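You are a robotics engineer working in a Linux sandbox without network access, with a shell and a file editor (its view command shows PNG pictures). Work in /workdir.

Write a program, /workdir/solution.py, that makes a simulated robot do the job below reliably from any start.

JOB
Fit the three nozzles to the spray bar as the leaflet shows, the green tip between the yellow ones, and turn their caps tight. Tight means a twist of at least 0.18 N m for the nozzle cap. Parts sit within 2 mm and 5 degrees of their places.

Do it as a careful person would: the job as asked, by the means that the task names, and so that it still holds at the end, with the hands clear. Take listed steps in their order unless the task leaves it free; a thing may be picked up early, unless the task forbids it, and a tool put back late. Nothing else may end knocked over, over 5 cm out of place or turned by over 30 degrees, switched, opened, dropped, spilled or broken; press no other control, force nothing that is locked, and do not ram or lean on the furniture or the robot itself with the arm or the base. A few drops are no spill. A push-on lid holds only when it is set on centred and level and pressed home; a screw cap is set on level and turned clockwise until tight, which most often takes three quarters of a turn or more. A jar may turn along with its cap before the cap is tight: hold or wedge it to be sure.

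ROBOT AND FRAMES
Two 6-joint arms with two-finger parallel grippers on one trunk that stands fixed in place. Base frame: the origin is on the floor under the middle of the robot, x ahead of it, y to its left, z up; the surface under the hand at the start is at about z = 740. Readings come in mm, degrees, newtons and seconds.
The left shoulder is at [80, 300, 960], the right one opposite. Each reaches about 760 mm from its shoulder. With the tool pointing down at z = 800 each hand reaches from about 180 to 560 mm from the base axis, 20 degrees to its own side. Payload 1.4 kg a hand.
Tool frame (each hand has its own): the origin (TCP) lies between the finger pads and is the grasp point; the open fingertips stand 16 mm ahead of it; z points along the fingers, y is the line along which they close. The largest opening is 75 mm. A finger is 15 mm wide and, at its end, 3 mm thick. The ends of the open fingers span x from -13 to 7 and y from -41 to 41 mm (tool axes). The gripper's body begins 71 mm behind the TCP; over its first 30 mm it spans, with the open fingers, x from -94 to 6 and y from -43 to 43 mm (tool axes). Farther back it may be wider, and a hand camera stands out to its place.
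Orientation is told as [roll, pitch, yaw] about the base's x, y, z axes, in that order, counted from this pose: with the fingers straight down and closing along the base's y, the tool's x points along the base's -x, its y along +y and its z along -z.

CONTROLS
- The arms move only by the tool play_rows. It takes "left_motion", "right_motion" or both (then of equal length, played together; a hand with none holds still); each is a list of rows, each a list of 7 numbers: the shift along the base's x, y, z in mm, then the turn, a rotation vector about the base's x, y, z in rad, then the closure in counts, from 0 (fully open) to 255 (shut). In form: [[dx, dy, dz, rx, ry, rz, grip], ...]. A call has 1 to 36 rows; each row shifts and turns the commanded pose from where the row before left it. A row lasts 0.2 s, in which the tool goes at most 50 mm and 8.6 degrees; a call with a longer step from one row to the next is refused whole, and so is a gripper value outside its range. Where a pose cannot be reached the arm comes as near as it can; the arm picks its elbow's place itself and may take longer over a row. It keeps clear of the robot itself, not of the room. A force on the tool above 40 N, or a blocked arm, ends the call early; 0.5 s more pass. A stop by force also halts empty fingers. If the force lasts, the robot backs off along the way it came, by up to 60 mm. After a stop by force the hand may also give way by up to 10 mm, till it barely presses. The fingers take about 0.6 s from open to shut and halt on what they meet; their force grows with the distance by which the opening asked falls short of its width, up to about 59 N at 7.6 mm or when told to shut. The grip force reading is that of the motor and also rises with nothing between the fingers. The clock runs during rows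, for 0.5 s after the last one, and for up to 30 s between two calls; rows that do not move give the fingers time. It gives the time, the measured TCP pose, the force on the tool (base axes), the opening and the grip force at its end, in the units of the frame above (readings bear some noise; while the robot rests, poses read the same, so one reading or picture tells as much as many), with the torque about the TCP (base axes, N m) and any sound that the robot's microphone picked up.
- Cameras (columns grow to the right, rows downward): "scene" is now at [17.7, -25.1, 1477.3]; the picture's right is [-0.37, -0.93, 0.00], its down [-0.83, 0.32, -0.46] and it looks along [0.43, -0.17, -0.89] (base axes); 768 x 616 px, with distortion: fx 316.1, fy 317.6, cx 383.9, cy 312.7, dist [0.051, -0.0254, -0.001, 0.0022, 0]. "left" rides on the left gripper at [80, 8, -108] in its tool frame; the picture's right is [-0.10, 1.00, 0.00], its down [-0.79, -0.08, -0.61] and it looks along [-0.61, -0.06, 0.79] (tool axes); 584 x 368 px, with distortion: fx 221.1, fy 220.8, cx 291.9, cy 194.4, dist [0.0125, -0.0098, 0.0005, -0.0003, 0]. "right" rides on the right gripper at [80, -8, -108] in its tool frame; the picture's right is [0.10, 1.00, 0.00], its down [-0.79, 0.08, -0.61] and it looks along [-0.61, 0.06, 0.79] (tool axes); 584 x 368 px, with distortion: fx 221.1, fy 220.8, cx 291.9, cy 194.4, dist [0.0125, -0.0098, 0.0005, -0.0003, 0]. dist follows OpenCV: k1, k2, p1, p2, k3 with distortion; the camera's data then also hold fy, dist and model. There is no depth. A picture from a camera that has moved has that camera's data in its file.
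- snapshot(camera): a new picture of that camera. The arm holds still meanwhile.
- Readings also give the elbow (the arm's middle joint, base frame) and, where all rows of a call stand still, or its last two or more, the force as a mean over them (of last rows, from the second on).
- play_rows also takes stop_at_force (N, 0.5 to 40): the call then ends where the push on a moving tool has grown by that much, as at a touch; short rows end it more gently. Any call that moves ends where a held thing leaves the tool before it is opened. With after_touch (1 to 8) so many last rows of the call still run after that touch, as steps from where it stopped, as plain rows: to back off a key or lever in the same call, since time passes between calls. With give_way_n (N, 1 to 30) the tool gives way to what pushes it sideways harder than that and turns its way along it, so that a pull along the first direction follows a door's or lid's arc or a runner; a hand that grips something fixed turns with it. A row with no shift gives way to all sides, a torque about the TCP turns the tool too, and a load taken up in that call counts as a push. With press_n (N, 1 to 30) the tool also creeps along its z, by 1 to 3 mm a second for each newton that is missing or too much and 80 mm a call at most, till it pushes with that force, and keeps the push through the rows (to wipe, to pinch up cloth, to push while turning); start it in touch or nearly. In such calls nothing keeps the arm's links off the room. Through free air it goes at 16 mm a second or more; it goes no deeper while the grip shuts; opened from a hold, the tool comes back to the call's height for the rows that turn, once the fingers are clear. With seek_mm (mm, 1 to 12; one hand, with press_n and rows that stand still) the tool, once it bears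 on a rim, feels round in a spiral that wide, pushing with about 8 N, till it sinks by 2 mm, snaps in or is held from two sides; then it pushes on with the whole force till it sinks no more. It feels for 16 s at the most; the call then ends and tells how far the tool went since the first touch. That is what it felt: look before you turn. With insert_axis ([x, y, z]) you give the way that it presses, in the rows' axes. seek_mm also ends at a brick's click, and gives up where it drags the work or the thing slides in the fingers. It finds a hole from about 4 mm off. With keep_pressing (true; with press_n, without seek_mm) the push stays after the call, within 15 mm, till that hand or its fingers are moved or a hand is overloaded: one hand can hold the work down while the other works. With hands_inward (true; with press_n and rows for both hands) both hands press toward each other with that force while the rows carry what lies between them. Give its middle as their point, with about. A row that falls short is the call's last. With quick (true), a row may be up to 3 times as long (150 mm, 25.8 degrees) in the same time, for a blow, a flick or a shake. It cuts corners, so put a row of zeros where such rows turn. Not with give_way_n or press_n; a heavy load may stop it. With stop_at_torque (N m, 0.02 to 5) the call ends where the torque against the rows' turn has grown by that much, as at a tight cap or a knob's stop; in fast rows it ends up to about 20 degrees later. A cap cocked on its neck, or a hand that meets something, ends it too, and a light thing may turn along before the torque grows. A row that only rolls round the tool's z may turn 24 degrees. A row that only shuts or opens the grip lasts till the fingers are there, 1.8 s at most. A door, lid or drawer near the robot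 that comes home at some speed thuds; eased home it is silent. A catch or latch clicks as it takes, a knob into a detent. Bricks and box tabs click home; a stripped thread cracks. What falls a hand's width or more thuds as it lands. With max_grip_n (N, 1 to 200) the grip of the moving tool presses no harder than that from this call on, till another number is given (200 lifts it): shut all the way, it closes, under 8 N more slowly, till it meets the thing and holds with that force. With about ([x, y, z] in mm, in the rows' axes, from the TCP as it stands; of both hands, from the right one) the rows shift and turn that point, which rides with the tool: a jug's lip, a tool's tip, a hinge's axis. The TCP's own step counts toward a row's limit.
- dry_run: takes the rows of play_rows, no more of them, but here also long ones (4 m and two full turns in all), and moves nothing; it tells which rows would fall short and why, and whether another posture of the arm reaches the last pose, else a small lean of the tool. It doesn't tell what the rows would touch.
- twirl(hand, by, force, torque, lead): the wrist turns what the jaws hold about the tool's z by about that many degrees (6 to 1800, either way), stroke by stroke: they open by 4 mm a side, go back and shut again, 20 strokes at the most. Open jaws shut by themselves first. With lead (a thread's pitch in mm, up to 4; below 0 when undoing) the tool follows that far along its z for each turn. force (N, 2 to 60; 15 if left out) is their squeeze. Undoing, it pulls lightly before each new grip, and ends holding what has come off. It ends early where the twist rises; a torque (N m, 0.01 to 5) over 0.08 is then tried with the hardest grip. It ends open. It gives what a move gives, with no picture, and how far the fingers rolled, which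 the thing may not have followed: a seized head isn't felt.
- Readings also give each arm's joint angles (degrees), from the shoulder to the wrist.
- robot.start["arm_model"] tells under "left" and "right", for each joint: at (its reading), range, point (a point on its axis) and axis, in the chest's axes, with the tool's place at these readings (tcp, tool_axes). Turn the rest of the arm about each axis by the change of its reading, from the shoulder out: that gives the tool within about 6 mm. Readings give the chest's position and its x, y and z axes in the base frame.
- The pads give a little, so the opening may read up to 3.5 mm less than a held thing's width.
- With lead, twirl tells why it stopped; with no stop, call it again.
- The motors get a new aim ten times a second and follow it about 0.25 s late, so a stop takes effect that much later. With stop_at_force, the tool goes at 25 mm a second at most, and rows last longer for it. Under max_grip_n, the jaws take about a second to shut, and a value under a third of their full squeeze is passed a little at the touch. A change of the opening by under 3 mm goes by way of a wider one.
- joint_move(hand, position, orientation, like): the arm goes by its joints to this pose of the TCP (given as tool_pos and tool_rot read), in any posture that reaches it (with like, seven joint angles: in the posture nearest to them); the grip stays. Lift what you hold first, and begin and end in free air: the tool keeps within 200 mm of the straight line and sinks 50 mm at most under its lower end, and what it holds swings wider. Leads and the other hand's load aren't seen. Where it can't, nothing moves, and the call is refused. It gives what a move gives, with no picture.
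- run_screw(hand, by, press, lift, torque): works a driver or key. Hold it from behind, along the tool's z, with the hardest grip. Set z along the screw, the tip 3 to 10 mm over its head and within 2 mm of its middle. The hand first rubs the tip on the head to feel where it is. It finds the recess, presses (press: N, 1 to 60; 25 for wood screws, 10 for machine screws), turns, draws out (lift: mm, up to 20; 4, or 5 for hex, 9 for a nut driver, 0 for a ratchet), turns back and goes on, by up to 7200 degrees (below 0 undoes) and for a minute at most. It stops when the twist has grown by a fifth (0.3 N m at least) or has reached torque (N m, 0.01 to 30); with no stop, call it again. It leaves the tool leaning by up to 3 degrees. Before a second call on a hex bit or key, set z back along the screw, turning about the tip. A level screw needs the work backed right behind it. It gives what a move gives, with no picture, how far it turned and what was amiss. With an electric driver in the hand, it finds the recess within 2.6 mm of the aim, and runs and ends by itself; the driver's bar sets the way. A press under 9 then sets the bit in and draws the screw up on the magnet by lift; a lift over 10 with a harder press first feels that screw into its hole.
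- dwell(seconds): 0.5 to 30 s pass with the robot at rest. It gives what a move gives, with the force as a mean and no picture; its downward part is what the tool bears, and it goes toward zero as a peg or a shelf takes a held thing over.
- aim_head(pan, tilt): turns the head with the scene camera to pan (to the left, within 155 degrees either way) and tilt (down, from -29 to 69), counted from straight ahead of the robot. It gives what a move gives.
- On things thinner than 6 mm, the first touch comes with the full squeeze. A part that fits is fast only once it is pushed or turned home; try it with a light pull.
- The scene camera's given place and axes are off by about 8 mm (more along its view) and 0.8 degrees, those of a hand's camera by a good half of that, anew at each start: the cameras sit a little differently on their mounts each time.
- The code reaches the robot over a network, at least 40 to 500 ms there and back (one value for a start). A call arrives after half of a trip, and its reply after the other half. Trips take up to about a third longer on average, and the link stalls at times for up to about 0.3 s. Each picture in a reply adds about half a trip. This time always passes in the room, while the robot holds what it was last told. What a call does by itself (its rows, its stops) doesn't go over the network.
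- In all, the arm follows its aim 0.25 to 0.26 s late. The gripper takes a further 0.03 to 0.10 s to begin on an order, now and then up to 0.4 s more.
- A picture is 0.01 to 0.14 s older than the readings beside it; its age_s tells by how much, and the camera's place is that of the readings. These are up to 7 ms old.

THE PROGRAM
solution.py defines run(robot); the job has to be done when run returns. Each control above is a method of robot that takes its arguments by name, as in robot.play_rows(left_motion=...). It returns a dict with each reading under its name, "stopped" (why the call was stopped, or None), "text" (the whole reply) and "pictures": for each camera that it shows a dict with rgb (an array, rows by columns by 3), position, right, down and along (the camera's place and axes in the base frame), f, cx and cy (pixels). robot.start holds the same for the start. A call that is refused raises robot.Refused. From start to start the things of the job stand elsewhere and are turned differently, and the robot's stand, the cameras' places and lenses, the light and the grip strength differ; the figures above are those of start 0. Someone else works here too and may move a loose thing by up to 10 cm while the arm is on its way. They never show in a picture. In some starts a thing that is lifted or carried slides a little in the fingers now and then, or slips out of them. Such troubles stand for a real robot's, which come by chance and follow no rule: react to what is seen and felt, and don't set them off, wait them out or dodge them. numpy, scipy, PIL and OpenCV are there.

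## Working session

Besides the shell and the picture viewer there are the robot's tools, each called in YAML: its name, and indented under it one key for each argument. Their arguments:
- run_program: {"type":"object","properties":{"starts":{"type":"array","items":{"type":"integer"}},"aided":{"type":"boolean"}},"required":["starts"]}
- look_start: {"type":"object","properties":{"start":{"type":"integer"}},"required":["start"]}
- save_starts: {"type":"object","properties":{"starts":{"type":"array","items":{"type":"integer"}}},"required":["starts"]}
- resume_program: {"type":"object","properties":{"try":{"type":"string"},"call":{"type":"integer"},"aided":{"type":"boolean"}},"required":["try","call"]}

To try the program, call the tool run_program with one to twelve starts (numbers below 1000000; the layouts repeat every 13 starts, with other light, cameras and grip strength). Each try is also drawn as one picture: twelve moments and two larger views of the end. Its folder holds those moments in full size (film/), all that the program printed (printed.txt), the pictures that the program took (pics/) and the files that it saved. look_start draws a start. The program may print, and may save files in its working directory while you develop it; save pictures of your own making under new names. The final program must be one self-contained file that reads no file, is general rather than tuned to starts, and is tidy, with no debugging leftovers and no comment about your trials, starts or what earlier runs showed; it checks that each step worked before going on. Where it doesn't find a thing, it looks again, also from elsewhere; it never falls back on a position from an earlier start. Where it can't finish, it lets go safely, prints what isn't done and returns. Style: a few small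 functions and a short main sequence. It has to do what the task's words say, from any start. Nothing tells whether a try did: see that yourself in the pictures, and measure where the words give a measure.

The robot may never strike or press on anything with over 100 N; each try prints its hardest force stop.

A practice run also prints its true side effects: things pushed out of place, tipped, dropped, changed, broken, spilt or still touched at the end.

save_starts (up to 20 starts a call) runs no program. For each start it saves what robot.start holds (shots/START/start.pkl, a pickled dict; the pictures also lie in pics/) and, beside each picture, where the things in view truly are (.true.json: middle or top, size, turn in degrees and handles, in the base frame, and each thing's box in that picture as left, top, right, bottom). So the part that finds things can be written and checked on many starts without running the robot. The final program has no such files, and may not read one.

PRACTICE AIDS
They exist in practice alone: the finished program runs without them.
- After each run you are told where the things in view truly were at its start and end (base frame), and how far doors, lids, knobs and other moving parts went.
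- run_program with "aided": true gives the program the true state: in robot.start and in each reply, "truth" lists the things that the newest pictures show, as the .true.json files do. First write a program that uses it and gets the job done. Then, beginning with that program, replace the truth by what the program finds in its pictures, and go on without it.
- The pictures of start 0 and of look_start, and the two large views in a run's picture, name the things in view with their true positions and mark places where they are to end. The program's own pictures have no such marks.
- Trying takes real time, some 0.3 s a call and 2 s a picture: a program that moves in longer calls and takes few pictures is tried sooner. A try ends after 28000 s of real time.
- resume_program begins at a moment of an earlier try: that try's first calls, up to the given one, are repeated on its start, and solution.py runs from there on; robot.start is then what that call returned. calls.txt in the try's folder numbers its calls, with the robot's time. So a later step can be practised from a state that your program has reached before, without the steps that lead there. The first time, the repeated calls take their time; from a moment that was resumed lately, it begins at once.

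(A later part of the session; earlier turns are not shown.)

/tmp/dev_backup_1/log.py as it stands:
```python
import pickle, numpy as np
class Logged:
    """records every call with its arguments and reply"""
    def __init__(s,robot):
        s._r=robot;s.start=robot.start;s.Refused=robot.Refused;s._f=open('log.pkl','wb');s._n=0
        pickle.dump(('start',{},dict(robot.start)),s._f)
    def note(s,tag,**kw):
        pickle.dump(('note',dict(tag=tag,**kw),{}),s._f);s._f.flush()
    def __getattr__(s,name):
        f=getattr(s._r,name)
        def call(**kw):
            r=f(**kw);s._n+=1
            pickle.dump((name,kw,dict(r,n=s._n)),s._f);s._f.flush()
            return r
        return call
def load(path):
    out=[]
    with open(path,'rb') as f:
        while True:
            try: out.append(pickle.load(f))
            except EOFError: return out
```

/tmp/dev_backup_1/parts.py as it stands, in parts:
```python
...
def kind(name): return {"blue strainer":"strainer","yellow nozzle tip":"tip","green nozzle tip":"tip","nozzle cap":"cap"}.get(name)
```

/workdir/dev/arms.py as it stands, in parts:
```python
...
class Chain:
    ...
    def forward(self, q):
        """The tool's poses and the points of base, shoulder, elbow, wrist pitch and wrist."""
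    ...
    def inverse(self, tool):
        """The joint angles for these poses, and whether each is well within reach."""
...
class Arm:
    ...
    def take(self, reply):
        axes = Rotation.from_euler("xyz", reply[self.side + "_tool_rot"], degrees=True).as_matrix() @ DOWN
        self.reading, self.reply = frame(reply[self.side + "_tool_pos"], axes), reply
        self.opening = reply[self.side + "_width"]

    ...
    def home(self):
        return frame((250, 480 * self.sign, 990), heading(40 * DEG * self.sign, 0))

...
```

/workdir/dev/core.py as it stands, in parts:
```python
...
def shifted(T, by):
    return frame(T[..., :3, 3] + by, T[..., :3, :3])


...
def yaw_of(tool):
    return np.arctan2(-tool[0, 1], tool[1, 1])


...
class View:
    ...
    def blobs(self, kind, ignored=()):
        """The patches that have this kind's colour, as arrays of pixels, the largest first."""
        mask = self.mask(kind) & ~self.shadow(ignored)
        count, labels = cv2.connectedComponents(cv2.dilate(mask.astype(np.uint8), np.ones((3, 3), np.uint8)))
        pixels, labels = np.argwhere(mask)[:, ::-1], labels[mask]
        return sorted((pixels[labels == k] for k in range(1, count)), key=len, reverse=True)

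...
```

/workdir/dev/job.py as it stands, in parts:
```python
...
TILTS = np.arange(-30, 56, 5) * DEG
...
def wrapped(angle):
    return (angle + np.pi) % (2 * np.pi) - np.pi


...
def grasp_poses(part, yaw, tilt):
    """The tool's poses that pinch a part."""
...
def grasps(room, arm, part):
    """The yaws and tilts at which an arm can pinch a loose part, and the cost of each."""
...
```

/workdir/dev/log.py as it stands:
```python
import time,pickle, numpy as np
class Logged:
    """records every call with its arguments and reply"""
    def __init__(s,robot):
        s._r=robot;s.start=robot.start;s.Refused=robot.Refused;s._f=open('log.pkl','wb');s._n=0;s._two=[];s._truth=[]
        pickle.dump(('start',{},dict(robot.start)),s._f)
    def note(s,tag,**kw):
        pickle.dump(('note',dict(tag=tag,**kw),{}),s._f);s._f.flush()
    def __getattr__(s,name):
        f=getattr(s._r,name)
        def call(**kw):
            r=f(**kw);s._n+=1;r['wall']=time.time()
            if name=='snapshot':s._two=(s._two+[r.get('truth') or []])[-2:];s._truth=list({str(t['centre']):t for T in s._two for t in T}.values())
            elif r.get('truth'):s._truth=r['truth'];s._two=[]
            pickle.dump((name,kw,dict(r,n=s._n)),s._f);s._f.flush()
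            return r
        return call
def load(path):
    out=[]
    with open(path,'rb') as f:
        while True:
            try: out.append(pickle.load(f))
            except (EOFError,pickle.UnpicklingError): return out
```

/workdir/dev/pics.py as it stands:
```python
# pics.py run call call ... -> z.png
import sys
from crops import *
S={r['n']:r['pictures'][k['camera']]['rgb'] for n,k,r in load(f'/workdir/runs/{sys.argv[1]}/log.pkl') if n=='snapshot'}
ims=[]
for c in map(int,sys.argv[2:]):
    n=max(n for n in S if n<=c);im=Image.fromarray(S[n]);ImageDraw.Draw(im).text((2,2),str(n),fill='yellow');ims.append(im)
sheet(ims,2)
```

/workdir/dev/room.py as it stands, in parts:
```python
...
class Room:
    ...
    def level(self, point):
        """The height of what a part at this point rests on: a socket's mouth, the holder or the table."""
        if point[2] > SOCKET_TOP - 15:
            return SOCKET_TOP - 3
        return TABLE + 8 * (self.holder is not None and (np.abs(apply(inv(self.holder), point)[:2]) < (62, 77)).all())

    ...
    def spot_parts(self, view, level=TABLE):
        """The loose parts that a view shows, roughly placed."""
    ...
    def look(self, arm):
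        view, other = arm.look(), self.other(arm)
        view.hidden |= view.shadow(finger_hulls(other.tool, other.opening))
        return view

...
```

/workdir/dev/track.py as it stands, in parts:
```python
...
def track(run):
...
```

```bash
cd /workdir/dev; python3 events.py ../runs/019_* ../runs/018_* ../runs/017_* 2>&1 | cut -c1-520; for s in 38 39 41 50; do echo "--- $s"; grep "TROUBLE\|^plan" ../runs/019_start$s/dev.txt | sed -E 's/\.0([],> ])/\1/g; s/ +/ /g' | cut -c1-110 | uniq -c; done
```

```text
019_start17 
019_start38 
019_start39 
019_start40 204:STOP stopped in row 8 (left hand): the held thing left the tool; the commanded pose is now the measured one; 204:yellow fell [467,157,784]>[452,61,748] t102; 205:yellow moved [452,61,748]>[488,68,748] t102
019_start41 
019_start44 
019_start45 
019_start46 385:cap moved [558,-468,748]>[534,-425,748] t0; 386:cap moved [534,-425,748]>[515,-393,749] t1; 387:cap moved [515,-393,749]>[510,-383,748] t0
019_start47 114:STOP stopped in row 4 (right hand): the force on the tool passed its limit at 40 N (the readings are from after the; 433:STOP stopped in row 1 (right hand): the force on the tool passed its limit at 40 N (the readings are from after the
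019_start48 
019_start49 242:STOP stopped in row 5 (left hand): the held thing left the tool; the commanded pose is now the measured one
019_start50 
018_start28 398:cap moved [470,-251,748]>[451,-189,748] t0; 399:cap moved [451,-189,748]>[444,-169,748] t2
018_start29 248:green  moved [378,171,750]>[376,170,784] t1
018_start30 
018_start31 370:cap moved [452,-195,748]>[498,-215,748] t0; 650:yellow fell [550,107,834]>[593,106,751] t151; 651:yellow moved [593,106,751]>[569,137,749] t0; 1186:heard: thud; 1186:yellow fell [558,-105,826]>[605,-70,748] t102
018_start37 374:cap moved [481,-109,748]>[434,-104,748] t0; 375:cap moved [434,-104,748]>[421,-103,748] t0; 376:cap moved [421,-103,748]>[398,-100,748] t0
018_start38 104:yellow moved [468,37,749]>[397,40,749] t0
017_start14 
017_start17 102:blue s moved [627,8,753]>[596,-66,750] t70; 103:blue s moved [596,-66,750]>[591,-78,748] t79
--- 38
      1 plan blue strainer [629.26 185.93 752.37] -> 0 1.2 left -15 40 True
      1 plan blue strainer [485.38 -9.48 754.76] -> 1 1.19 right 37.5 40 True
      1 plan blue strainer [ 430.32 -158.04 754.3 ] -> 2 1.21 right 22.5 40 True
      1 plan yellow tip [405.39 253.8 758.65] -> 0 1.29 left -7.5 35 True
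      1 plan green tip [382.16 298.6 757.83] -> 1 1.31 left 0 45 True
      1 TROUBLE the green tip is no longer where it was
      1 plan green tip [382.8 300.19 757.87] -> 1 1.45 left 0 45 True
      1 plan yellow tip [466.56 37.45 750.12] -> 2 1.21 right 37.5 40 True
      1 plan cap [ 336.32 -352.33 744.35] -> 0 1.24 right -7.5 40 True
      1 plan cap [ 671.53 -377.87 744.63] -> 1 1.19 right -7.5 40 True
      1 plan cap [ 468.33 -383.15 744.45] -> 2 1.24 right -15 40 True
--- 39
      1 plan blue strainer [412.69 81.64 752.47] -> 0 1.19 right 45 40 True
      1 plan blue strainer [ 500.82 -157.19 754.08] -> 1 1.55 right 0 45 True
      1 plan blue strainer [ 454.85 -228.02 753.6 ] -> 2 1.21 right 7.5 40 True
      1 plan yellow tip [535.95 185.54 757.22] -> 0 1.23 left -15 40 True
      1 plan green tip [561.49 230.05 754.97] -> 1 3.39 left -7.5 55 True
      1 TROUBLE the left arm does not reach
      1 plan green tip [468.82 397.24 749.05] -> 1 4.2 left 7.5 20 False
      1 plan green tip [428.95 -97.74 750.63] -> 1 1.21 right 30 40 True
      1 plan yellow tip [483.42 3.46 749.13] -> 2 1.27 right 37.5 40 True
      1 plan cap [ 430.91 -439. 747.5 ] -> 0 1.34 right -22.5 40 True
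      1 plan cap [ 610.63 -470.12 747.87] -> 1 1.23 right -15 40 True
      1 plan cap [ 416.06 -503.27 748.11] -> 2 1.2 right -30 40 True
--- 41
      1 plan blue strainer [645.47 426.48 748.12] -> 0 14.06 left 31 35 False
      1 plan blue strainer [470.36 205.81 753.9 ] -> 0 1.2 left -15 40 True
      1 plan blue strainer [435.72 158.35 754.79] -> 1 1.18 right 52.5 40 True
      1 plan blue strainer [335.41 50.61 747.57] -> 2 6.33 right -39.33 -30 False
      1 plan blue strainer [432.18 -95. 752.41] -> 2 1.21 right 30 40 True
      1 TROUBLE the yellow tip is no longer where it was
      1 plan yellow tip [570.48 320.37 756.98] -> 0 1.4 left 7.5 40 True
      1 plan green tip [378.04 324.65 750.7 ] -> 1 1.22 left 7.5 40 True
      1 plan yellow tip [589.8 276.01 759.22] -> 2 1.43 left 0 50 True
      1 TROUBLE the yellow tip does not go in
      1 plan yellow tip [475.13 195.67 749.87] -> 2 1.35 right 52.5 45 True
      1 plan cap [ 483.12 -231.46 743.1 ] -> 0 1.2 right 7.5 40 True
      1 plan cap [ 398.33 -262.72 744.06] -> 1 1.2 right 7.5 40 True
      1 plan cap [ 462.74 -390.89 743.71] -> 2 1.23 right -15 40 True
--- 50
      1 plan blue strainer [602.14 177.06 752.65] -> 0 1.37 left -15 25 True
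      1 plan blue strainer [430.41 98.6 753.99] -> 1 1.19 left -30 40 True
      1 plan blue strainer [498.48 55.48 753.31] -> 2 1.29 left -22.5 40 True
      2 TROUBLE the yellow tip is no longer where it was
      1 plan green tip [524.47 546.25 745.38] -> 1 13.77 left 78.55 20 False
      1 TROUBLE the yellow tip is no longer where it was
      1 plan yellow tip [518.21 441.62 759.15] -> 0 1.29 left 22.5 35 True
      1 plan green tip [429.57 252.21 747.65] -> 1 13.35 left -5.49 10 False
      1 plan green tip [430.85 251.89 747.57] -> 1 13.35 left -8 10 False
      1 plan green tip [430. 251.29 748.04] -> 1 13.4 left -9.01 10 False
      1 plan green tip [435.6 258.28 748.05] -> 1 13.48 left -21.36 10 False
      1 plan green tip [431.71 249.88 747.73] -> 1 13.31 left -6.95 10 False
      1 plan green tip [432.76 250.98 747.47] -> 1 13.48 left -6.32 15 False
      1 plan green tip [430.26 251.83 747.47] -> 1 13.35 left -5.55 10 False
      1 plan green tip [435.77 250.23 747.36] -> 1 13.33 left -7.04 15 False
      1 plan green tip [437.03 250.79 747.33] -> 1 13.3 left -6.74 15 False
      1 plan green tip [437.24 250.81 747.46] -> 1 13.31 left -6.78 15 False
      1 plan green tip [440.21 250.73 747.28] -> 1 13.35 left -5.53 20 False
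      1 plan green tip [433.24 250.63 747.7 ] -> 1 13.29 left -7.15 15 False
      1 plan green tip [439.72 250.28 747.13] -> 1 13.34 left -7.34 20 False
      1 plan green tip [438.08 249.53 747.89] -> 1 13.38 left -7.45 15 False
      1 plan green tip [470.41 253.86 750.65] -> 1 1.24 left 0 40 True
      1 TROUBLE the left arm did not get there: it fell short
      1 plan green tip [433.89 98.74 752.64] -> 1 1.27 left -30 40 True
      1 plan yellow tip [492.03 372.29 757.53] -> 2 1.24 left 7.5 40 True
      1 plan cap [484.44 -97.65 743.76] -> 0 1.47 left -52.5 40 True
      1 plan cap [ 634.5 -196.9 744.63] -> 1 1.45 right -7.5 45 True
      1 plan cap [ 502.29 -236.18 743.77] -> 2 1.21 right 7.5 40 True
```

```bash
cd /workdir/dev; f(){ sed -E 's/\.0([],> ])/\1/g; s/ +/ /g; s/, /,/g' | cut -c1-190; }; grep -n "" ../runs/019_start50/dev.txt | awk -F: '$1>100 && $1<215' | grep -v "cover\|seen\| bar \| pick \|miss\| load" | f | head -70; echo; grep -B14 "fell short" ../runs/019_start50/dev.txt | f
```

```text
101: seated <blue s [540,-10,806] t0 y-43>
102:== advance call 162 wall 444 cpu 39
103:TROUBLE the yellow tip is no longer where it was
105:== advance call 175 wall 478 cpu 42
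106:TROUBLE the yellow tip is no longer where it was
108:== advance call 187 wall 505 cpu 45
109:inspect green tip 0.85 [524.47 546.25 745.38] [ 0.19 0.96 -0.19] <green [544,529,747] t102 y-6>
110:plan green tip [524.47 546.25 745.38] -> 1 13.77 left 78.55 20 False
123: width 16 [ 2.54 -1.16 7.57] <green [543,531,748] t102 y-3>
124: set down 9.77 [425. 250. 751.] 20 5 [ 3.07 2.62 -0.84]
125: stands <green [439,242,747] t102 y-89>
126:== advance call 214 wall 594 cpu 55
127:TROUBLE the yellow tip is no longer where it was
129:== advance call 226 wall 623 cpu 57
130:inspect yellow tip 0.97 [518.21 441.62 759.15] [-0.01 -0.02 1. ] <yellow [534,424,757] t0 y-105>
131:plan yellow tip [518.21 441.62 759.15] -> 0 1.29 left 22.5 35 True
141: width 11 [ 3.68 0.01 13. ] <yellow [534,424,758] t0 y-105>
142:== insert call 245 wall 674 cpu 61
143:stations 1.8 -15 [571.01 120.13 897.41]
154: down [ 0.59 -0. 4.23] <yellow [541,209,830] t3 y-142> <blue s [540,210,806] t0 y55>
156: seat fit 0.73 78.98 [ 0.27 -0.22 -2.67] [0.2 0.55]
157: seated <yellow [541,210,829] t0 y-142> <blue s [540,210,806] t0 y55>
158:== advance call 266 wall 734 cpu 62
159:inspect green tip 0.94 [429.57 252.21 747.65] [ 0.98 -0.09 -0.19] <green [439,242,747] t102 y-89>
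160:plan green tip [429.57 252.21 747.65] -> 1 13.35 left -5.49 10 False
170: width 15.6 [ 3.51 -1.65 6.23] <green [440,243,748] t103 y-89>
171: set down 9.69 [425. 250. 751.] 10 5 [ 4.04 1.41 -0.72]
172: stands <green [440,241,748] t102 y-91>
173:== advance call 291 wall 828 cpu 71
174:inspect green tip 0.96 [430.85 251.89 747.57] [ 0.97 -0.14 -0.19] <green [440,241,748] t102 y-91>
175:plan green tip [430.85 251.89 747.57] -> 1 13.35 left -8 10 False
185: width 15.6 [ 3.74 -0.55 6.91] <green [440,243,748] t103 y-93>
186: set down 9.7 [425. 250. 751.] 10 5 [ 4.85 1.15 -1.08]
187: stands <green [439,241,748] t102 y-93>
188:== advance call 315 wall 898 cpu 80
189:inspect green tip 0.93 [430. 251.29 748.04] [ 0.97 -0.15 -0.18] <green [439,241,748] t102 y-93>
190:plan green tip [430. 251.29 748.04] -> 1 13.4 left -9.01 10 False
206: width 15.6 [2.12 0.42 6.8 ] <green [439,241,747] t101 y-93>
207: set down 9.72 [425. 250. 751.] 10 5 [ 5.38 0.3 -0.54]
208: stands <green [445,248,748] t102 y21>
209:== advance call 345 wall 989 cpu 90
210:inspect green tip 0.91 [435.6 258.28 748.05] [ 0.92 -0.36 -0.18] <green [445,248,748] t102 y21>
211:plan green tip [435.6 258.28 748.05] -> 1 13.48 left -21.36 10 False

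 miss [1.89 0.13 3.81] <blue s [540,100,806] t0 y79> <green [543,99,846] t2 y-136>
 miss [2.08 0.43 4.5 ] <blue s [540,100,806] t0 y79> <green [543,100,847] t2 y-136>
 miss [ 1.73 -0.45 3.67] <blue s [540,100,806] t0 y79> <green [543,99,846] t2 y-136>
 down [1.97 0.09 7.07] <blue s [540,100,806] t0 y79> <green [543,99,835] t2 y-136>
 bar 0.81 157.58 [0.45 2.31 0.67]
 load 0.53 56 [ 6.62 -1.97 27.79] [0.47 1.02] moved [ 0.02 -0.21 2.67] <blue s [540,100,806] t0 y79> <green [548,97,860] t3 y-135>
 cover gre 0.64 0.53
 miss [ 1.82 -0.04 3.88] <blue s [540,100,806] t0 y79> <green [544,99,844] t2 y-136>
 bar 0.86 184 [-0. 2.08 -0.33]
 load 0.58 58 [ 1.81 0.26 11.71] [-0.25 0.41] moved [-0.08 0.11 -0.18] <blue s [540,100,806] t0 y79> <green [544,99,844] t2 y-136>
 cover gre 0.64 0.58
 miss [1.76 0.42 3.55] <blue s [540,100,806] t0 y79> <green [543,99,843] t3 y-136>
 miss [1.38 0.21 2.92] <blue s [540,100,806] t0 y79> <green [543,99,842] t2 y-136>
 miss [1.47 0.3 3.24] <blue s [540,100,806] t0 y79> <green [543,99,843] t3 y-136>
TROUBLE the left arm did not get there: it fell short
```

```bash
cd /workdir/dev; f(){ sed -E 's/\.0([],> ])/\1/g; s/ +/ /g; s/, /,/g' | cut -c1-150; }; grep -B8 -A6 "TROUBLE" ../runs/019_start38/dev.txt | f; echo; grep -B12 -A6 "TROUBLE" ../runs/019_start39/dev.txt | f; echo;  grep -B42 -A3 "does not go in" ../runs/019_start41/dev.txt | grep -v "bar \|cover" | f
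```

```text
plan green tip [382.16 298.6 757.83] -> 1 1.31 left 0 45 True
 cover gre 0.55 0.68
 seen 0.68 [381.84 298.47 758.38]
 pick 15 [ -1.56 -0.45 -30.53] [0. 0. 0.]
 cover gre 0.51 0.52
 seen 0.52 [382.93 299.62 757.4 ]
 pick 0 [ 2.03 1.08 -14.91] [-0.69 0.06 -0.8 ]
 cover gre 0.47 0.22
TROUBLE the green tip is no longer where it was
== recover call 229 wall 637 cpu 52
== advance call 234 wall 646 cpu 52
inspect green tip 0.88 [382.8 300.19 757.87] [ 0.01 -0.02 1. ] <green [382,296,757] t0 y-62>
plan green tip [382.8 300.19 757.87] -> 1 1.45 left 0 45 True
 cover gre 0.55 0.67
 seen 0.67 [383.05 298.01 758.51]

 pick 0 [1.3 0.78 1.18] [-1.89 -1.36 -1.15]
 width 11.1 [ 6.49 0.45 10.22] <green [564,233,758] t0 y-117>
== insert call 245 wall 584 cpu 52
stations 2.89 -45 [ 564.98 -278.46 880.49]
 bar 0.86 107.81 [-0.95 1.1 -0.4 ]
 bar 0.92 134.46 [-0.24 -0.15 1.85]
 load 0.57 52 [-3.14 1.72 34.17] [-1.81 2.06] moved [-3.12 3.01 -1.07] <green [535,-197,868] t1 y-154> <blue s [540,-200,806] t0 y144>
 cover gre 0.68 0.57
 miss [ 0.27 -2.2 0.13] <green [536,-202,839] t2 y-154> <blue s [540,-200,806] t0 y144>
 bar 0.9 155.83 [3.36 0.65 3.78]
 load 0.75 74 [-4.36 -2.04 5.37] [-0.2 0.17] moved [-1.09 1.09 0.16] <green [536,-202,839] t2 y-154> <blue s [540,-200,806] t0 y144>
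 cover gre 0.67 0.75
TROUBLE the left arm does not reach
== recover call 255 wall 617 cpu 53
 set down 0.83 [470. 400. 751.] 50 5 [ 3.47 -0.14 -0.28]
 stands <green [475,400,749] t0 y-95>
== advance call 266 wall 658 cpu 56
inspect green tip 0.96 [468.82 397.24 749.05] [0.02 0.01 1. ] <green [475,400,749] t0 y-95>
plan green tip [468.82 397.24 749.05] -> 1 4.2 left 7.5 20 False

 pick 0 [0.11 0.5 0.23] [ 3.73 -1.19 -0.71]
 width 11.2 [ 6.74 0.09 10.69] 
== insert call 345 wall 970 cpu 81
stations 1.67 -45 [ 593.17 -204.53 880.63]
 load 0.78 81 [ 0.32 1.89 26.25] [-0.12 0.14] moved [-2.13 2.09 -1.47] <blue s [540,-160,806] t0 y114> <yellow [540,-158,860] t1 y-106>
 miss [ 3.11 -0.87 -0.08] <blue s [540,-160,806] t0 y114> <yellow [542,-162,841] t1 y-107>
 load 0.88 84 [ 2.35 -1.62 7.75] [-0.21 0.05] moved [ 0.32 -0.32 0.15] <blue s [540,-160,806] t0 y114> <yellow [542,-162,841] t1 y-107>
 miss [-0.12 -0.11 -4.03] <blue s [540,-160,806] t0 y114> <yellow [540,-160,837] t0 y-107>
 down [ 1.06 -1.29 7.05] <blue s [540,-160,806] t0 y114> <yellow [541,-161,833] t1 y-107>
 load 0.81 85 [ 4.57 -3.78 19.64] [-1.64 1.08] moved [-0.38 0.59 0.25] <blue s [540,-160,806] t0 y114> <yellow [544,-164,853] t1 y-107>
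 miss [ 1.23 -0.61 3.17] <blue s [540,-160,806] t0 y114> <yellow [541,-161,845] t1 y-107>
 load 0.87 84 [ 0.83 -0.79 11.28] [-0.2 0.06] moved [ 0.33 -0.5 -0.36] <blue s [540,-160,806] t0 y114> <yellow [541,-161,845] t1 y-107>
 miss [-0.19 0.17 -2.11] <blue s [540,-160,806] t0 y114> <yellow [540,-160,838] t1 y-107>
 down [ 0.42 -0.48 6.92] <blue s [540,-160,806] t0 y114> <yellow [540,-161,833] t1 y-107>
 load 0.78 81 [ 2.34 -2.74 19.17] [ 0.34 -0.2 ] moved [-0.35 0.47 0.13] <blue s [540,-160,806] t0 y114> <yellow [542,-163,853] t1 y-106>
 miss [-1.89 1.12 -4.76] <blue s [540,-160,806] t0 y114> <yellow [538,-160,837] t1 y-106>
 load 0.88 84 [-1.87 0.34 3.16] [ 0.38 -0.67] moved [ 0.49 -0.52 -0.16] <blue s [540,-160,806] t0 y114> <yellow [538,-160,837] t1 y-107>
 miss [ 2.12 -1.81 6.68] <blue s [540,-160,806] t0 y114> <yellow [542,-162,848] t1 y-107>
 miss [-1.04 -0.52 0.42] <blue s [540,-160,806] t0 y114> <yellow [539,-160,841] t1 y-107>
 down [ 0.97 -0.3 6.13] <blue s [540,-160,806] t0 y114> <yellow [541,-160,833] t1 y-106>
 load 0.88 84 [ 2.69 -1.45 15.24] [-0.8 0.71] moved [-0.55 0.54 0.35] <blue s [540,-160,806] t0 y114> <yellow [543,-162,849] t1 y-106>
 miss [-0.57 -0.9 1.24] <blue s [540,-160,806] t0 y114> <yellow [538,-162,841] t1 y-107>
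 load 0.84 85 [-2.35 -1.28 6.52] [0.02 0.05] moved [ 0.41 -0.39 -0.04] <blue s [540,-160,806] t0 y114> <yellow [538,-162,840] t1 y-107>
 miss [ 0.13 -0.45 -0.6 ] <blue s [540,-160,806] t0 y114> <yellow [540,-161,841] t1 y-107>
 down [ 2.65 -2.26 7.56] <blue s [540,-160,806] t0 y114> <yellow [543,-163,835] t1 y-106>
TROUBLE the yellow tip does not go in
 set down 0.74 [470. 200. 751.] 45 5 [ 7.34 -5.17 -0.36]
 stands 
```

```bash
cd /workdir/dev; f(){ sed -E 's/\.0([],> ])/\1/g; s/ +/ /g; s/, /,/g' | cut -c1-150; }; grep -B48 "fell short" ../runs/019_start50/dev.txt | grep -v " bar \|cover" | head -26 | f; ls ../runs/019_start50 | grep "insert\|recover" | tr '\n' ' '
```

```text
 seen 0.86 [466.29 256.58 751.22]
 pick 0 [ -7.86 0.18 -10.18] [ 6. -0.73 6. ]
 seen 0.83 [465.94 256.33 751.14]
 pick 0 [-5.14 -0.75 -5.99] [ 8. -0.36 8. ]
 seen 0.88 [466.15 256.51 751.24]
 pick 0 [-3.25 0.26 -4.43] [ 8. -0.41 8. ]
 width 11 [ 9.61 0.22 13.84] <green [480,242,750] t1 y-114>
== insert call 685 wall 1870 cpu 218
stations 1.72 -22.5 [560.22 6.29 897.41]
 load 0.84 89 [14.4 1.44 40.2 ] [ 0.5 -3.09] moved [ 4.29 -0.99 -2.43] <green [555,101,873] t2 y-135> <blue s [540,100,806] t0 y79>
 miss [11.24 -1.15 13.63] <blue s [540,100,806] t0 y79> <green [550,96,853] t2 y-136>
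 load 0.84 91 [ 9.45 -3.29 19.46] [-0.1 0.42] moved [-0.03 0.01 0.29] <blue s [540,100,806] t0 y79> <green [550,96,853] t2 y-136>
 miss [8.53 0.11 9.84] <blue s [540,100,806] t0 y79> <green [549,99,851] t2 y-136>
 miss [5.3 0.3 7.56] <blue s [540,100,806] t0 y79> <green [545,100,848] t2 y-136>
 miss [3.18 0.14 4.68] <blue s [540,100,806] t0 y79> <green [543,100,845] t2 y-136>
 miss [2.99 0.12 5.7 ] <blue s [540,100,806] t0 y79> <green [543,100,846] t2 y-136>
 miss [ 3.14 -0.66 5.25] <blue s [540,100,806] t0 y79> <green [543,99,846] t2 y-136>
 down [ 4.63 -0.37 8.77] <blue s [540,100,806] t0 y79> <green [545,99,835] t2 y-136>
 load 0.51 58 [ 9.76 0.14 24.76] [0.38 0.06] moved [-0.79 0.4 -1.63] <blue s [540,100,806] t0 y79> <green [551,99,859] t2 y-135>
 miss [ 2.31 -0.47 4.67] <blue s [540,100,806] t0 y79> <green [543,99,848] t2 y-136>
 load 0.63 71 [ 1.95 -0.22 12.77] [-0.07 0.29] moved [-0.37 0.1 -0.27] <blue s [540,100,806] t0 y79> <green [543,99,848] t2 y-136>
 miss [ 3.1 -0.02 4.39] <blue s [540,100,806] t0 y79> <green [544,99,846] t2 y-136>
 miss [1.89 0.13 3.81] <blue s [540,100,806] t0 y79> <green [543,99,846] t2 y-136>
 miss [2.08 0.43 4.5 ] <blue s [540,100,806] t0 y79> <green [543,100,847] t2 y-136>
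 miss [ 1.73 -0.45 3.67] <blue s [540,100,806] t0 y79> <green [543,99,846] t2 y-136>
 down [1.97 0.09 7.07] <blue s [540,100,806] t0 y79> <green [543,99,835] t2 y-136>
ck104_insert.pkl ck143_insert.pkl ck171_recover.pkl ck183_recover.pkl ck222_recover.pkl ck245_insert.pkl ck65_insert.pkl ck685_insert.pkl ck740_recover.pkl ck770_insert.pkl ck809_insert.pkl ck863_insert.pkl ck902_insert.pkl ck943_insert.pkl 
```

```bash
cd /workdir/dev; python3 track.py 019_start50 560 700 | awk '$3>3' | cut -c1-150 | awk 'NR%2==0' | head -50; python3 track.py 019_start50 735 750 | cut -c1-200
```

```text
564 l 6 [5. 0. 0. 0. 1. 0.] [-10.  25.  99.  33.  -2.  -2.] [ 0.  2. -3.  3.  0. -0.] 
569 l 13 [10.  0. 13. -0. -0.  1.] [-12.  31.  85.  46.   2.  11.] [ 0.  1. -5.  4. -0. -1.] 
574 l 8 [ 9. -1. 11.  0. -0.  1.] [-10.  29.  96.  37.  -2.  -2.] [-0.  0. -3.  3. -0. -1.] 
580 l 11 [11. -0. 14.  0.  0.  1.] [-10.  35. 100.  27.  -1.  -2.] [ 0. -0. -4.  4. -1. -1.] 
586 l 10 [13. -0. 15.  0. -0.  2.] [-10.  36. 101.  25.  -1.  -2.] [ 0. -1. -4.  4. -1. -1.] 
591 l 9 [12.  1. 14. -0. -0.  1.] [-10.  35. 102.  26.  -2.  -2.] [ 1. -1. -3.  4.  0. -1.] 
595 l 12 [10. -1.  5. -0.  1.  1.] [41.  6. 81. 89. -2.  1.] [-1.  2. -4.  2. -0. -2.] 
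601 l 9 [ 9.  0.  7. -1.  1.  0.] [-17.  19. 115.  16. -20. -34.] [ 1.  1. -3.  3.  1. -0.] 
607 l 8 [12. -2. 14. -0. -0.  1.] [-10.  31. 103.  24.  -1.  -1.] [ 0. -0. -4.  4. -0. -1.] 
610 l 11 [12. -2. 15. -0. -0.  1.] [ -9.  34. 104.  20.  -1.  -1.] [ 0. -1. -4.  4. -0. -1.] 
613 l 11 [12. -2. 16. -0. -1.  1.] [ -9.  34. 105.  19.  -1.  -1.] [-0. -1. -3.  4. -0. -1.] 
619 l 10 [12. -1. 14. -0. -0.  1.] [-10.  34. 106.  18.  -1.  -2.] [ 0. -1. -4.  4. -0. -1.] 
623 l 9 [13.  0. 16. -0. -0.  1.] [-10.  32. 108.  18.  -2.  -2.] [ 1. -1. -4.  4.  0. -1.] 
627 l 12 [ 9. -2.  8. -0.  1.  0.] [41.  6. 81. 89. -2.  1.] [-1.  2. -4.  3. -0. -2.] 
633 l 9 [10. -2.  9. -1.  1.  0.] [-17.  19. 115.  16. -21. -34.] [ 1.  0. -4.  4.  1. -0.] 
639 l 8 [12. -2. 16. -0. -0.  1.] [-10.  34.  97.  32.  -1.  -1.] [-0. -0. -4.  4. -0. -1.] 
642 l 11 [13. -2. 16.  0. -0.  1.] [-10.  36.  98.  28.  -1.  -1.] [-0. -0. -4.  4. -1. -1.] 
648 l 11 [13. -1. 17.  0. -0.  1.] [-10.  36. 100.  26.  -1.  -1.] [ 0. -1. -4.  4. -0. -1.] 
653 l 6 [ 7. -1.  3.  0.  1.  0.] [-10.  30.  93.  38.  -1.  -2.] [ 0.  2. -4.  4.  0. -0.] 
658 l 6 [ 7. -1.  3.  0.  1.  0.] [-10.  29.  90.  43.  -1.  -3.] [ 0.  2. -4.  4.  0. -0.] 
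663 l 14 [13.  1. 14. -0.  0.  1.] [ -4.  23. 108.  18.  17.  29.] [ 0.  0. -5.  5. -1. -1.] 
668 l 6 [11. -2. 10. -0.  1.  1.] [-10.  21. 116.   1.  -7.  -8.] [ 0.  0. -4.  5. -0. -1.] 
674 l 12 [13. -2. 17. -0. -0.  1.] [-10.  29. 120. -11.  -6.  -7.] [-0. -2. -4.  5. -0. -1.] 
680 l 11 [14. -2. 18. -0.  0.  1.] [-10.  30. 121. -13.  -6.  -8.] [-0. -2. -4.  6. -0. -1.] 
685 l 6 [ 8. -1.  5.  0.  1.  0.] [-10.  20. 115.   2.  -6.  -8.] [ 0.  1. -4.  4. -0. -0.] 
688 r 19 [-2. -3. -0. -0.  1. -0.] [29. 36. 80.  6. -5. -3.] [-0. -0.  0.  1. -0. -0.] 
697 l 10 [12. -3. 20. -0.  0.  1.] [-22.  31.  87.  19.   3.  -2.] [ 0.  1. -6.  5. -0. -1.] 
735 l 8 [10. -3. 18. -0.  0.  1.] [-22.  32.  86.  21.   2.  -1.] [ 0.  0. -5.  5. -1. -1.] 
736 l 2 [ 9.  3. -1.  0.  2.  1.] [-24.  29.  83.  27.  -2.  -7.] [ 1.  3. -5.  4.  0. -0.] 
737 l 9 [10. -2. 18. -0.  0.  1.] [-22.  33.  86.  21.   2.  -1.] [ 0.  0. -5.  5. -0. -1.] 
738 l 4 [12. -1.  7. -0.  1.  1.] [-24.  29.  83.  27.  -4.  -9.] [ 1.  2. -6.  4.  0. -0.] 
739 l 12 [14. -4. 25. -1. -1.  1.] [-22.  34.  87.  18.   2.  -1.] [ 0. -0. -5.  4. -0. -1.] 
740 l 0 [ 0. -1.  1.  0. -0. -0.] [-22.  34.  82.  22.   2.  -2.] [-0. -0. -0.  0. -0.  0.] 
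741 l 5 [ 0. -1.  1. -0. -0. -0.] [-22.  34.  82.  22.   2.  -2.] [-0. -0. -0.  0.  0.  0.] 
742 l 4 [ -2.   1. -11.   0.   1.  -0.] [-22.  30.  77.  30.   2.  -2.] [ 0.  1.  1. -1.  0. -0.] 
743 r 5 [-0. -1.  1. -0.  0. -0.] [29. 36. 80.  6. -5. -3.] [-0. -0. -0.  1.  0. -0.] 
744 r 2 [ 0. -1.  2. -0. -0. -0.] [29. 36. 80.  6. -5. -3.] [-0. -0. -0.  0.  0. -0.] 
745 r 4 [ -1.  -1. -12.  -0.   1.  -0.] [29. 32. 75. 15. -5. -3.] [-0.  1.  1. -1. -0. -0.] 
746 r 20 [ 2. -1. -0. -0.  0. -0.] [-44.   7.  81.  94.   1.  -2.] [ 0.  0. -0. -0.  0.  1.] 
747 l 7 [ 2.  0.  4. -0. -0.  0.] [-31.  23. 116.  -2.  -2.  -2.] [ 0. -0. -0.  1.  0. -0.] 
748 l 8 [ 8. -4. 11. -1. -2.  0.] [-31.  30. 117. -10.  -2.  -2.] [ 0. -1. -1. -0.  0. -0.] 
749 l 1 [ 0.  0.  1. -0. -0. -0.] [-31.  29. 117. -11.  -1.  -2.] [ 0. -0.  0.  0.  0.  0.] 
750 l 2 [ 0.  0.  1. -0. -0. -0.] [-31.  29. 117. -11.  -1.  -2.] [ 0. -0.  0.  0.  0.  0.] 
```

```bash
cd /workdir/dev; cat > drift.py <<'E'
from track import *
np.set_printoptions(precision=1,suppress=True,linewidth=250)
for run in sys.argv[1:]:
  for side in ('left','right'):
    out=[]
    for n,s,m,g,q,qm,r in track(run):
        p=np.array(r[s+'_tool_pos'])
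        if s==side and abs(p[0]-250)<25 and abs(abs(p[1])-480)<25 and p[2]>950 and m>4:out.append(f"{n}:{g[0]:.0f},{g[1]:.0f},{g[2]:.0f}")
    print(run,side[0],' '.join(out))
E
python3 drift.py 019_start50 019_start41 019_start45; python3 track.py 019_start50 196 222 | cut -c1-250
```

```text
019_start50 l 25:1,2,0 85:4,1,-1 124:3,0,-2 163:3,2,-1 176:4,1,2 188:7,4,4 215:2,-0,-4 227:5,2,4 267:5,1,-0 292:4,0,-3 316:4,-1,-3 346:4,-0,-2 370:5,0,-1 397:5,-0,1 424:6,-1,2 451:6,-1,2 481:7,-1,2 508:9,-0,3 535:9,0,5 565:8,-1,6 595:10,-1,5 627:9,-2,8 659:11,-2,8 752:-0,-0,-4 790:2,2,-1 840:3,0,-2 883:2,-2,-4 924:2,-4,-3 1157:4,2,0
019_start50 r 1:2,-1,2 47:2,-2,-0 86:2,-1,0 125:-0,0,-4 164:1,1,-3 174:1,0,-2 186:1,-0,-2 225:0,-1,-1 268:3,-0,-0 746:2,-1,-0 791:1,0,-3 841:1,1,-3 849:2,-2,-0 884:1,-2,-0 925:1,-3,0 965:-4,3,1
019_start41 l 25:4,-0,-2 71:0,1,-3 109:2,1,-3 118:3,-0,-0 151:1,-2,-2 160:4,0,-3 241:3,1,-2 279:4,1,-1 321:3,-0,-1 407:1,-5,-5 415:3,-5,-6 490:2,-5,-6 531:3,-5,-6 635:3,0,-0
019_start41 r 1:1,0,2 47:4,-0,0 110:2,4,-3 152:4,-1,1 186:-0,-0,-3 229:2,-1,-1 239:2,-0,-1 280:1,1,-4 320:1,3,-2 401:3,2,-3 450:0,2,-6 491:2,-3,-4 532:2,-2,-3 570:-1,0,-6 763:2,-1,-2
019_start45 l 1:1,2,-1 26:2,-0,-1 90:4,2,-2 149:3,2,-2 188:2,1,-2 228:2,2,-1 270:5,0,-3 278:1,-0,-3 310:3,-0,-3 351:3,1,-2 366:2,1,-2 417:2,-2,-5 519:3,0,1
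019_start45 r 2:-2,-1,-1 48:3,-0,2 91:1,1,-1 148:0,2,-1 187:-1,1,-3 229:0,2,-4 269:-3,2,-2 309:-1,1,-4 318:-2,0,-4 352:1,1,-4 371:1,0,-0 418:2,-2,-4 456:-2,0,-8 647:1,1,-3
196 l 2 [ 3.  2.  2. -0. -1. -0.] [24. 57. 44. 58. -2. -2.] [ 0.  0. -1.  0.  0.  0.] 
197 l 9 [ 2.  1.  2. -0. -0. -0.] [ 24.  60.  39.  65. -17. -52.] [ 0.  0. -1.  0.  0.  0.] 
199 l 2 [ 2.  3.  4. -0. -1. -0.] [ 24.  63.  37.  66. -18. -57.] [ 0.  0. -1.  0.  1.  1.] 
200 l 6 [ 4.  3.  7.  0. -1.  0.] [ 24.  64.  41.  60. -17. -52.] [ 0.  0. -2.  1. -0. -0.] 
202 l 4 [ -3.  -0. -12.  -1.   1.  -0.] [ 24.  61.  38.  67. -19. -60.] [ 0.  2. -1.  0.  1.  0.] 
203 l 9 [ 5.  3.  9.  0. -1.  0.] [ 24.  64.  44.  57. -17. -52.] [ 0. -0. -1.  1. -0. -0.] 
205 l 4 [ -2.  -1. -12.  -1.   1.  -1.] [ 24.  61.  39.  66. -19. -60.] [ 0.  2. -0. -0.  1.  1.] 
206 l 8 [ 4.  3.  8.  0. -0.  1.] [ 24.  64.  45.  56. -17. -52.] [ 0.  0. -2.  2. -0. -1.] 
208 l 2 [ 3.  3.  9.  0. -0.  0.] [ 24.  64.  45.  56. -17. -52.] [ 0. -0. -2.  1. -0.  0.] 
209 l 6 [ -2.  -0. -12.  -1.   1.   0.] [ 24.  60.  40.  64. -17. -52.] [ 0.  2. -1.  1. -0. -0.] 
210 l 16 [ 2.  3. -2. -0.  1.  1.] [-10.  26. 106.  25.  -2.  -2.] [ 1.  1. -1.  1.  0. -0.] 
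211 l 8 [ 6.  3.  9. -0. -0.  1.] [-10.  32. 108.  17.  -2.  -2.] [ 1. -1. -2.  2.  0.  0.] 
212 l 1 [ 0.  1.  1. -0.  0.  0.] [-10.  31. 106.  20.  -2.  -2.] [ 0. -0. -0.  0.  0.  0.] 
213 l 2 [ 0.  1.  1. -0. -0.  0.] [-10.  31. 106.  20.  -2.  -2.] [ 0. -0. -0.  0. -0. -0.] 
214 l 6 [-1.  1. -7.  0.  1. -0.] [-10.  24. 104.  29.  -2.  -2.] [ 0.  1. -0.  0.  0.  0.] 
215 l 12 [ 2. -0. -4. -0.  1.  0.] [41.  6. 81. 89. -2.  1.] [-0.  1. -0. -0. -0. -0.] 
218 l 2 [ 2.  0. -4. -0.  1.  0.] [41.  6. 81. 89. -2.  1.] [-0.  1. -0. -0. -0. -0.] 
219 l 11 [ 4.  3.  5. -0. -0.  1.] [16. 34. 91. 20.  8. 12.] [ 0.  0. -1.  1. -0. -0.] 
221 l 10 [ 7.  1.  8. -0. -2. -0.] [ 17.  72.  15.  87.  -3. -30.] [ 0.  2. -5.  2.  1.  0.] 
```

```bash
cd /workdir/dev; cat > t9.py <<'E'
from job import *
import pickle,sys,exp,core
core.LOGFILE=sys.stdout
np.set_printoptions(precision=1,suppress=True,linewidth=200)
room,_,_=pickle.load(open(f'/workdir/runs/019_start50/ck315_advance.pkl','rb'))
print(room.holder[:3,3],yaw_of(room.holder)/DEG,room.bar[:3,3],[(p.kind.name,p.centre) for p in room.parts])
for a in room.arms:a.reading=a.chain.forward(a.chain.inverse(a.home())[0]-a.offsets)[0]
part=[p for p in room.parts if p.kind is GREEN][0]
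part.pose=shifted(part.pose,np.array([430.85,251.89,747.57])-part.centre);print(part.pose[:3,2])
arm=room.arms[0]
yaw,tilt,cost=grasps(room,arm,part)
for t in TILTS:
    k=np.isclose(tilt,t)&(np.abs(wrapped(yaw))<0.5)
    print(round(t/DEG),k.sum(),cost[k].min(initial=99), arm.chain.inverse(grasp_poses(part,-8*DEG,t))[0]/DEG,arm.chain.inverse(shifted(grasp_poses(part,-8*DEG,t),45*Z))[0]/DEG)
print(len(cost),np.sort(cost)[249])
E
python3 t9.py
```

```text
[551. 432. 748.] -12.0 [537.5 113.3 823.5] [('yellow tip', array([494.7, 370.9, 751.2])), ('cap', array([483.9, -97.3, 749.4])), ('cap', array([ 503.2, -236.6,  749.4])), ('cap', array([ 633.9, -194.6,  749.4])), ('green tip', array([425.8, 251.7, 746.2]))]
[ 1.  -0.1 -0.2]
-30 0 99.0 [ -7.5  92.1   0.  117.9  -0.2   0.4] [ -7.5  87.1   0.  122.9  -0.2   0.4]
-25 0 99.0 [-7.5 76.7 28.6 99.7 -0.2  0.4] [ -7.5  72.2  27.2 105.5  -0.2   0.4]
-20 0 99.0 [-7.5 68.8 42.1 89.1 -0.2  0.5] [-7.5 64.3 40.4 95.3 -0.2  0.5]
-15 0 99.0 [-7.5 62.4 52.7 80.  -0.1  0.5] [-7.5 57.8 50.8 86.5 -0.1  0.5]
-10 0 99.0 [-7.5 56.8 61.8 71.4 -0.1  0.5] [-7.5 52.  59.8 78.2 -0.1  0.5]
-5 1 16.368950635048865 [-7.5 51.8 70.1 63.1 -0.   0.5] [-7.5 46.8 68.  70.2 -0.   0.5]
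0 3 8.063317069382165 [-7.5 47.2 77.9 54.9 -0.   0.5] [-7.5 42.  75.6 62.4 -0.   0.5]
5 5 1.2434120135569715 [-7.4 43.  85.1 47.   0.   0.6] [-7.4 37.4 82.7 54.8  0.   0.6]
10 7 0.6870480824366888 [-7.4 39.1 91.9 39.   0.1  0.6] [-7.4 33.2 89.5 47.2  0.1  0.6]
15 7 0.6793587818857336 [-7.4 35.7 98.5 30.9  0.2  0.6] [-7.4 29.4 96.1 39.6  0.2  0.6]
20 7 0.6728934637993111 [ -7.4  32.7 104.7  22.6   0.2   0.6] [ -7.4  25.9 102.3  31.8   0.2   0.6]
25 7 0.6676348257479491 [ -7.3  30.3 110.7  14.1   0.3   0.6] [ -7.3  22.8 108.4  23.8   0.3   0.6]
30 7 0.6635679199215655 [ -7.3  28.5 116.3   5.2   0.4   0.6] [ -7.3  20.2 114.3  15.5   0.4   0.6]
35 7 0.6606805469054372 [ -7.3  27.5 121.7  -4.1   0.4   0.6] [ -7.3  18.3 119.9   6.8   0.4   0.6]
40 7 0.6589635402933531 [ -7.2  27.3 126.7 -14.    0.5   0.6] [ -7.2  17.1 125.2  -2.3   0.5   0.6]
45 7 0.65841095933657 [ -7.2  28.3 131.2 -24.5   0.6   0.6] [ -7.2  16.8 130.3 -12.    0.6   0.6]
50 7 0.7904756799703462 [ -7.2  30.5 135.2 -35.8   0.6   0.5] [ -7.2  17.6 135.  -22.5   0.6   0.5]
55 0 99.0 [ -7.1  34.2 138.6 -47.8   0.7   0.5] [ -7.1  19.8 139.2 -33.9   0.7   0.5]
393 5.466690673780694
```

```bash
cd /workdir/dev; cat > t9.py <<'E'
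from job import *
import pickle,sys,exp,core
from log import load
core.LOGFILE=sys.stdout
np.set_printoptions(precision=1,suppress=True,linewidth=200)
for run,ck in (('019_start50',171),('019_start50',183),('019_start50',222),('019_start41',int(sys.argv[1]))):
    room,_,_=pickle.load(open(f'/workdir/runs/{run}/ck{ck}_recover.pkl','rb'))
    print(room.bar[:3,3],[(p.kind.name,p.centre) for p in room.parts if p.kind in (YELLOW,)])
    L=load(f'/workdir/runs/{run}/log.pkl')
    r=[r for n,k,r in L if n=='snapshot' and k['camera']=='scene' and r['n']<ck][-1]
    print([(t['name'],t['centre']) for t in r['truth'] if 'yellow' in t['name']])
E
python3 t9.py $(ls ../runs/019_start41 | grep recover | sed 's/ck//;s/_.*//' | sort -n | head -1); python3 pics.py 019_start50 169 171
```

```text
[537.5 113.3 823.5] [('yellow tip', array([494.9, 371.5, 751.2])), ('yellow tip', array([522.7, 439.8, 751.2]))]
[('yellow nozzle tip', [534.0, 424.0, 757.0]), ('yellow nozzle tip', [505.0, 358.0, 757.0])]
[537.5 113.3 823.5] [('yellow tip', array([495. , 371.3, 751.2])), ('yellow tip', array([523.2, 439.7, 751.2]))]
[('yellow nozzle tip', [534.0, 424.0, 757.0]), ('yellow nozzle tip', [505.0, 358.0, 757.0])]
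[537.5 113.3 823.5] [('yellow tip', array([494.9, 371.5, 751.2])), ('yellow tip', array([523.1, 439.9, 751.2]))]
[('yellow nozzle tip', [534.0, 424.0, 757.0]), ('yellow nozzle tip', [505.0, 358.0, 757.0])]
[543.2 -26.7 823.5] [('yellow tip', array([566.7, 321.2, 751.2])), ('yellow tip', array([592.8, 277.9, 751.2]))]
[('yellow nozzle tip', [581.0, 293.0, 757.0]), ('yellow nozzle tip', [604.0, 249.0, 757.0])]
```

View /workdir/z.png

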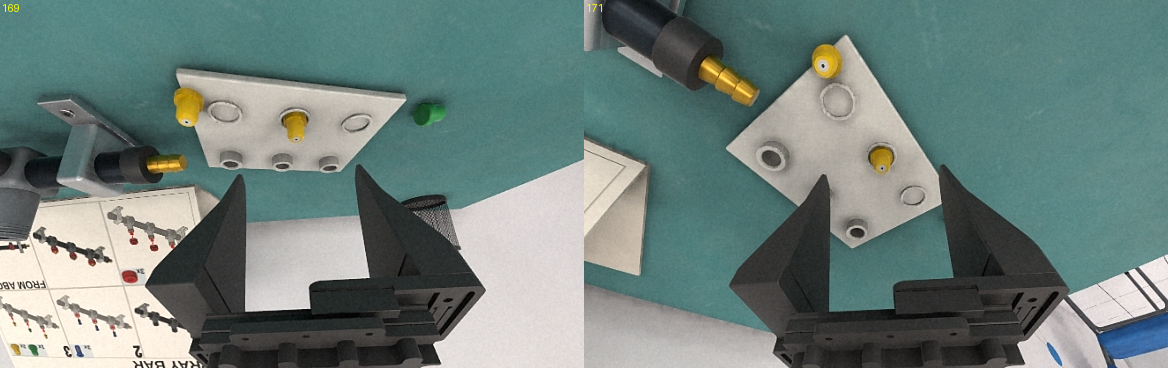

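```bash
cd /workdir/dev; cat > replay.py <<'E'
# views of a run, rebuilt with the state of a checkpoint
from job import *
import pickle,sys,exp,core,glob
from log import load
core.LOGFILE=sys.stdout
np.set_printoptions(precision=1,suppress=True,linewidth=200)
def state(run,ck):
    return pickle.load(open(glob.glob(f'/workdir/runs/{run}/ck{ck}_*.pkl')[0],'rb'))[0]
def views(run,room,calls):
    out=[]
    for n,k,r in load(f'/workdir/runs/{run}/log.pkl'):
        if n=='note' or n=='start':continue
        if r['n']>max(calls):break
        if n!='snapshot' and 'left_tool_pos' in r:
            for a in room.arms:a.take(r)
        if n=='snapshot' and r['n'] in calls:
            arm=room.arms[k['camera']=='right']
            class R:snapshot=staticmethod(lambda camera:r)
            arm.robot=R;out.append(room.look(arm))
    return out
E
cat > t9.py <<'E'
from replay import *
for run,ck in (('019_start50',171),('019_start41',int(sys.argv[1]))):
    room=state(run,ck)
    for v in views(run,room,range(ck-3,ck+1)):
        print([p.centre for p in room.spot_parts(v,748) if p.kind is YELLOW],[(len(b),b.mean(0)) for b in v.blobs(YELLOW)[:4]])
    print(room.holder[:3,3],[room.level(p.centre) for p in room.parts if p.kind is YELLOW])
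E
python3 t9.py $(ls ../runs/019_start41 | grep recover | sed 's/ck//;s/_.*//' | sort -n | head -1)
```

```text
[array([483.9, 376.9, 759.2]), array([509.2, 439.3, 759.2])] [(849, array([187.6, 104.5])), (584, array([164.8, 163.6])), (504, array([294.9, 124.2])), (46, array([ 15.5, 348.5]))]
[array([568.7, 338.8, 759.2]), array([517. , 381.4, 759.2]), array([546.7, 452.1, 759.2])] [(1436, array([142.1,  79.3])), (734, array([243. ,  60.1])), (434, array([297. , 157.6]))]
[554. 432. 748.] [np.float64(748.0), np.float64(748.0)]
[array([576. , 319.6, 759.2]), array([553.5, 175.2, 759.2]), array([602.6, 276.3, 759.2])] [(874, array([110.4, 135.6])), (533, array([300.9, 112.5])), (375, array([259.9, 154.3]))]
[array([540.7, 311.1, 759.2]), array([562.4, 273.5, 759.2])] [(588, array([314. ,  97.5])), (581, array([242.9, 101.8])), (92, array([485.6, 264.5]))]
[593. 336. 748.] [np.float64(748.0), np.float64(748.0)]
```

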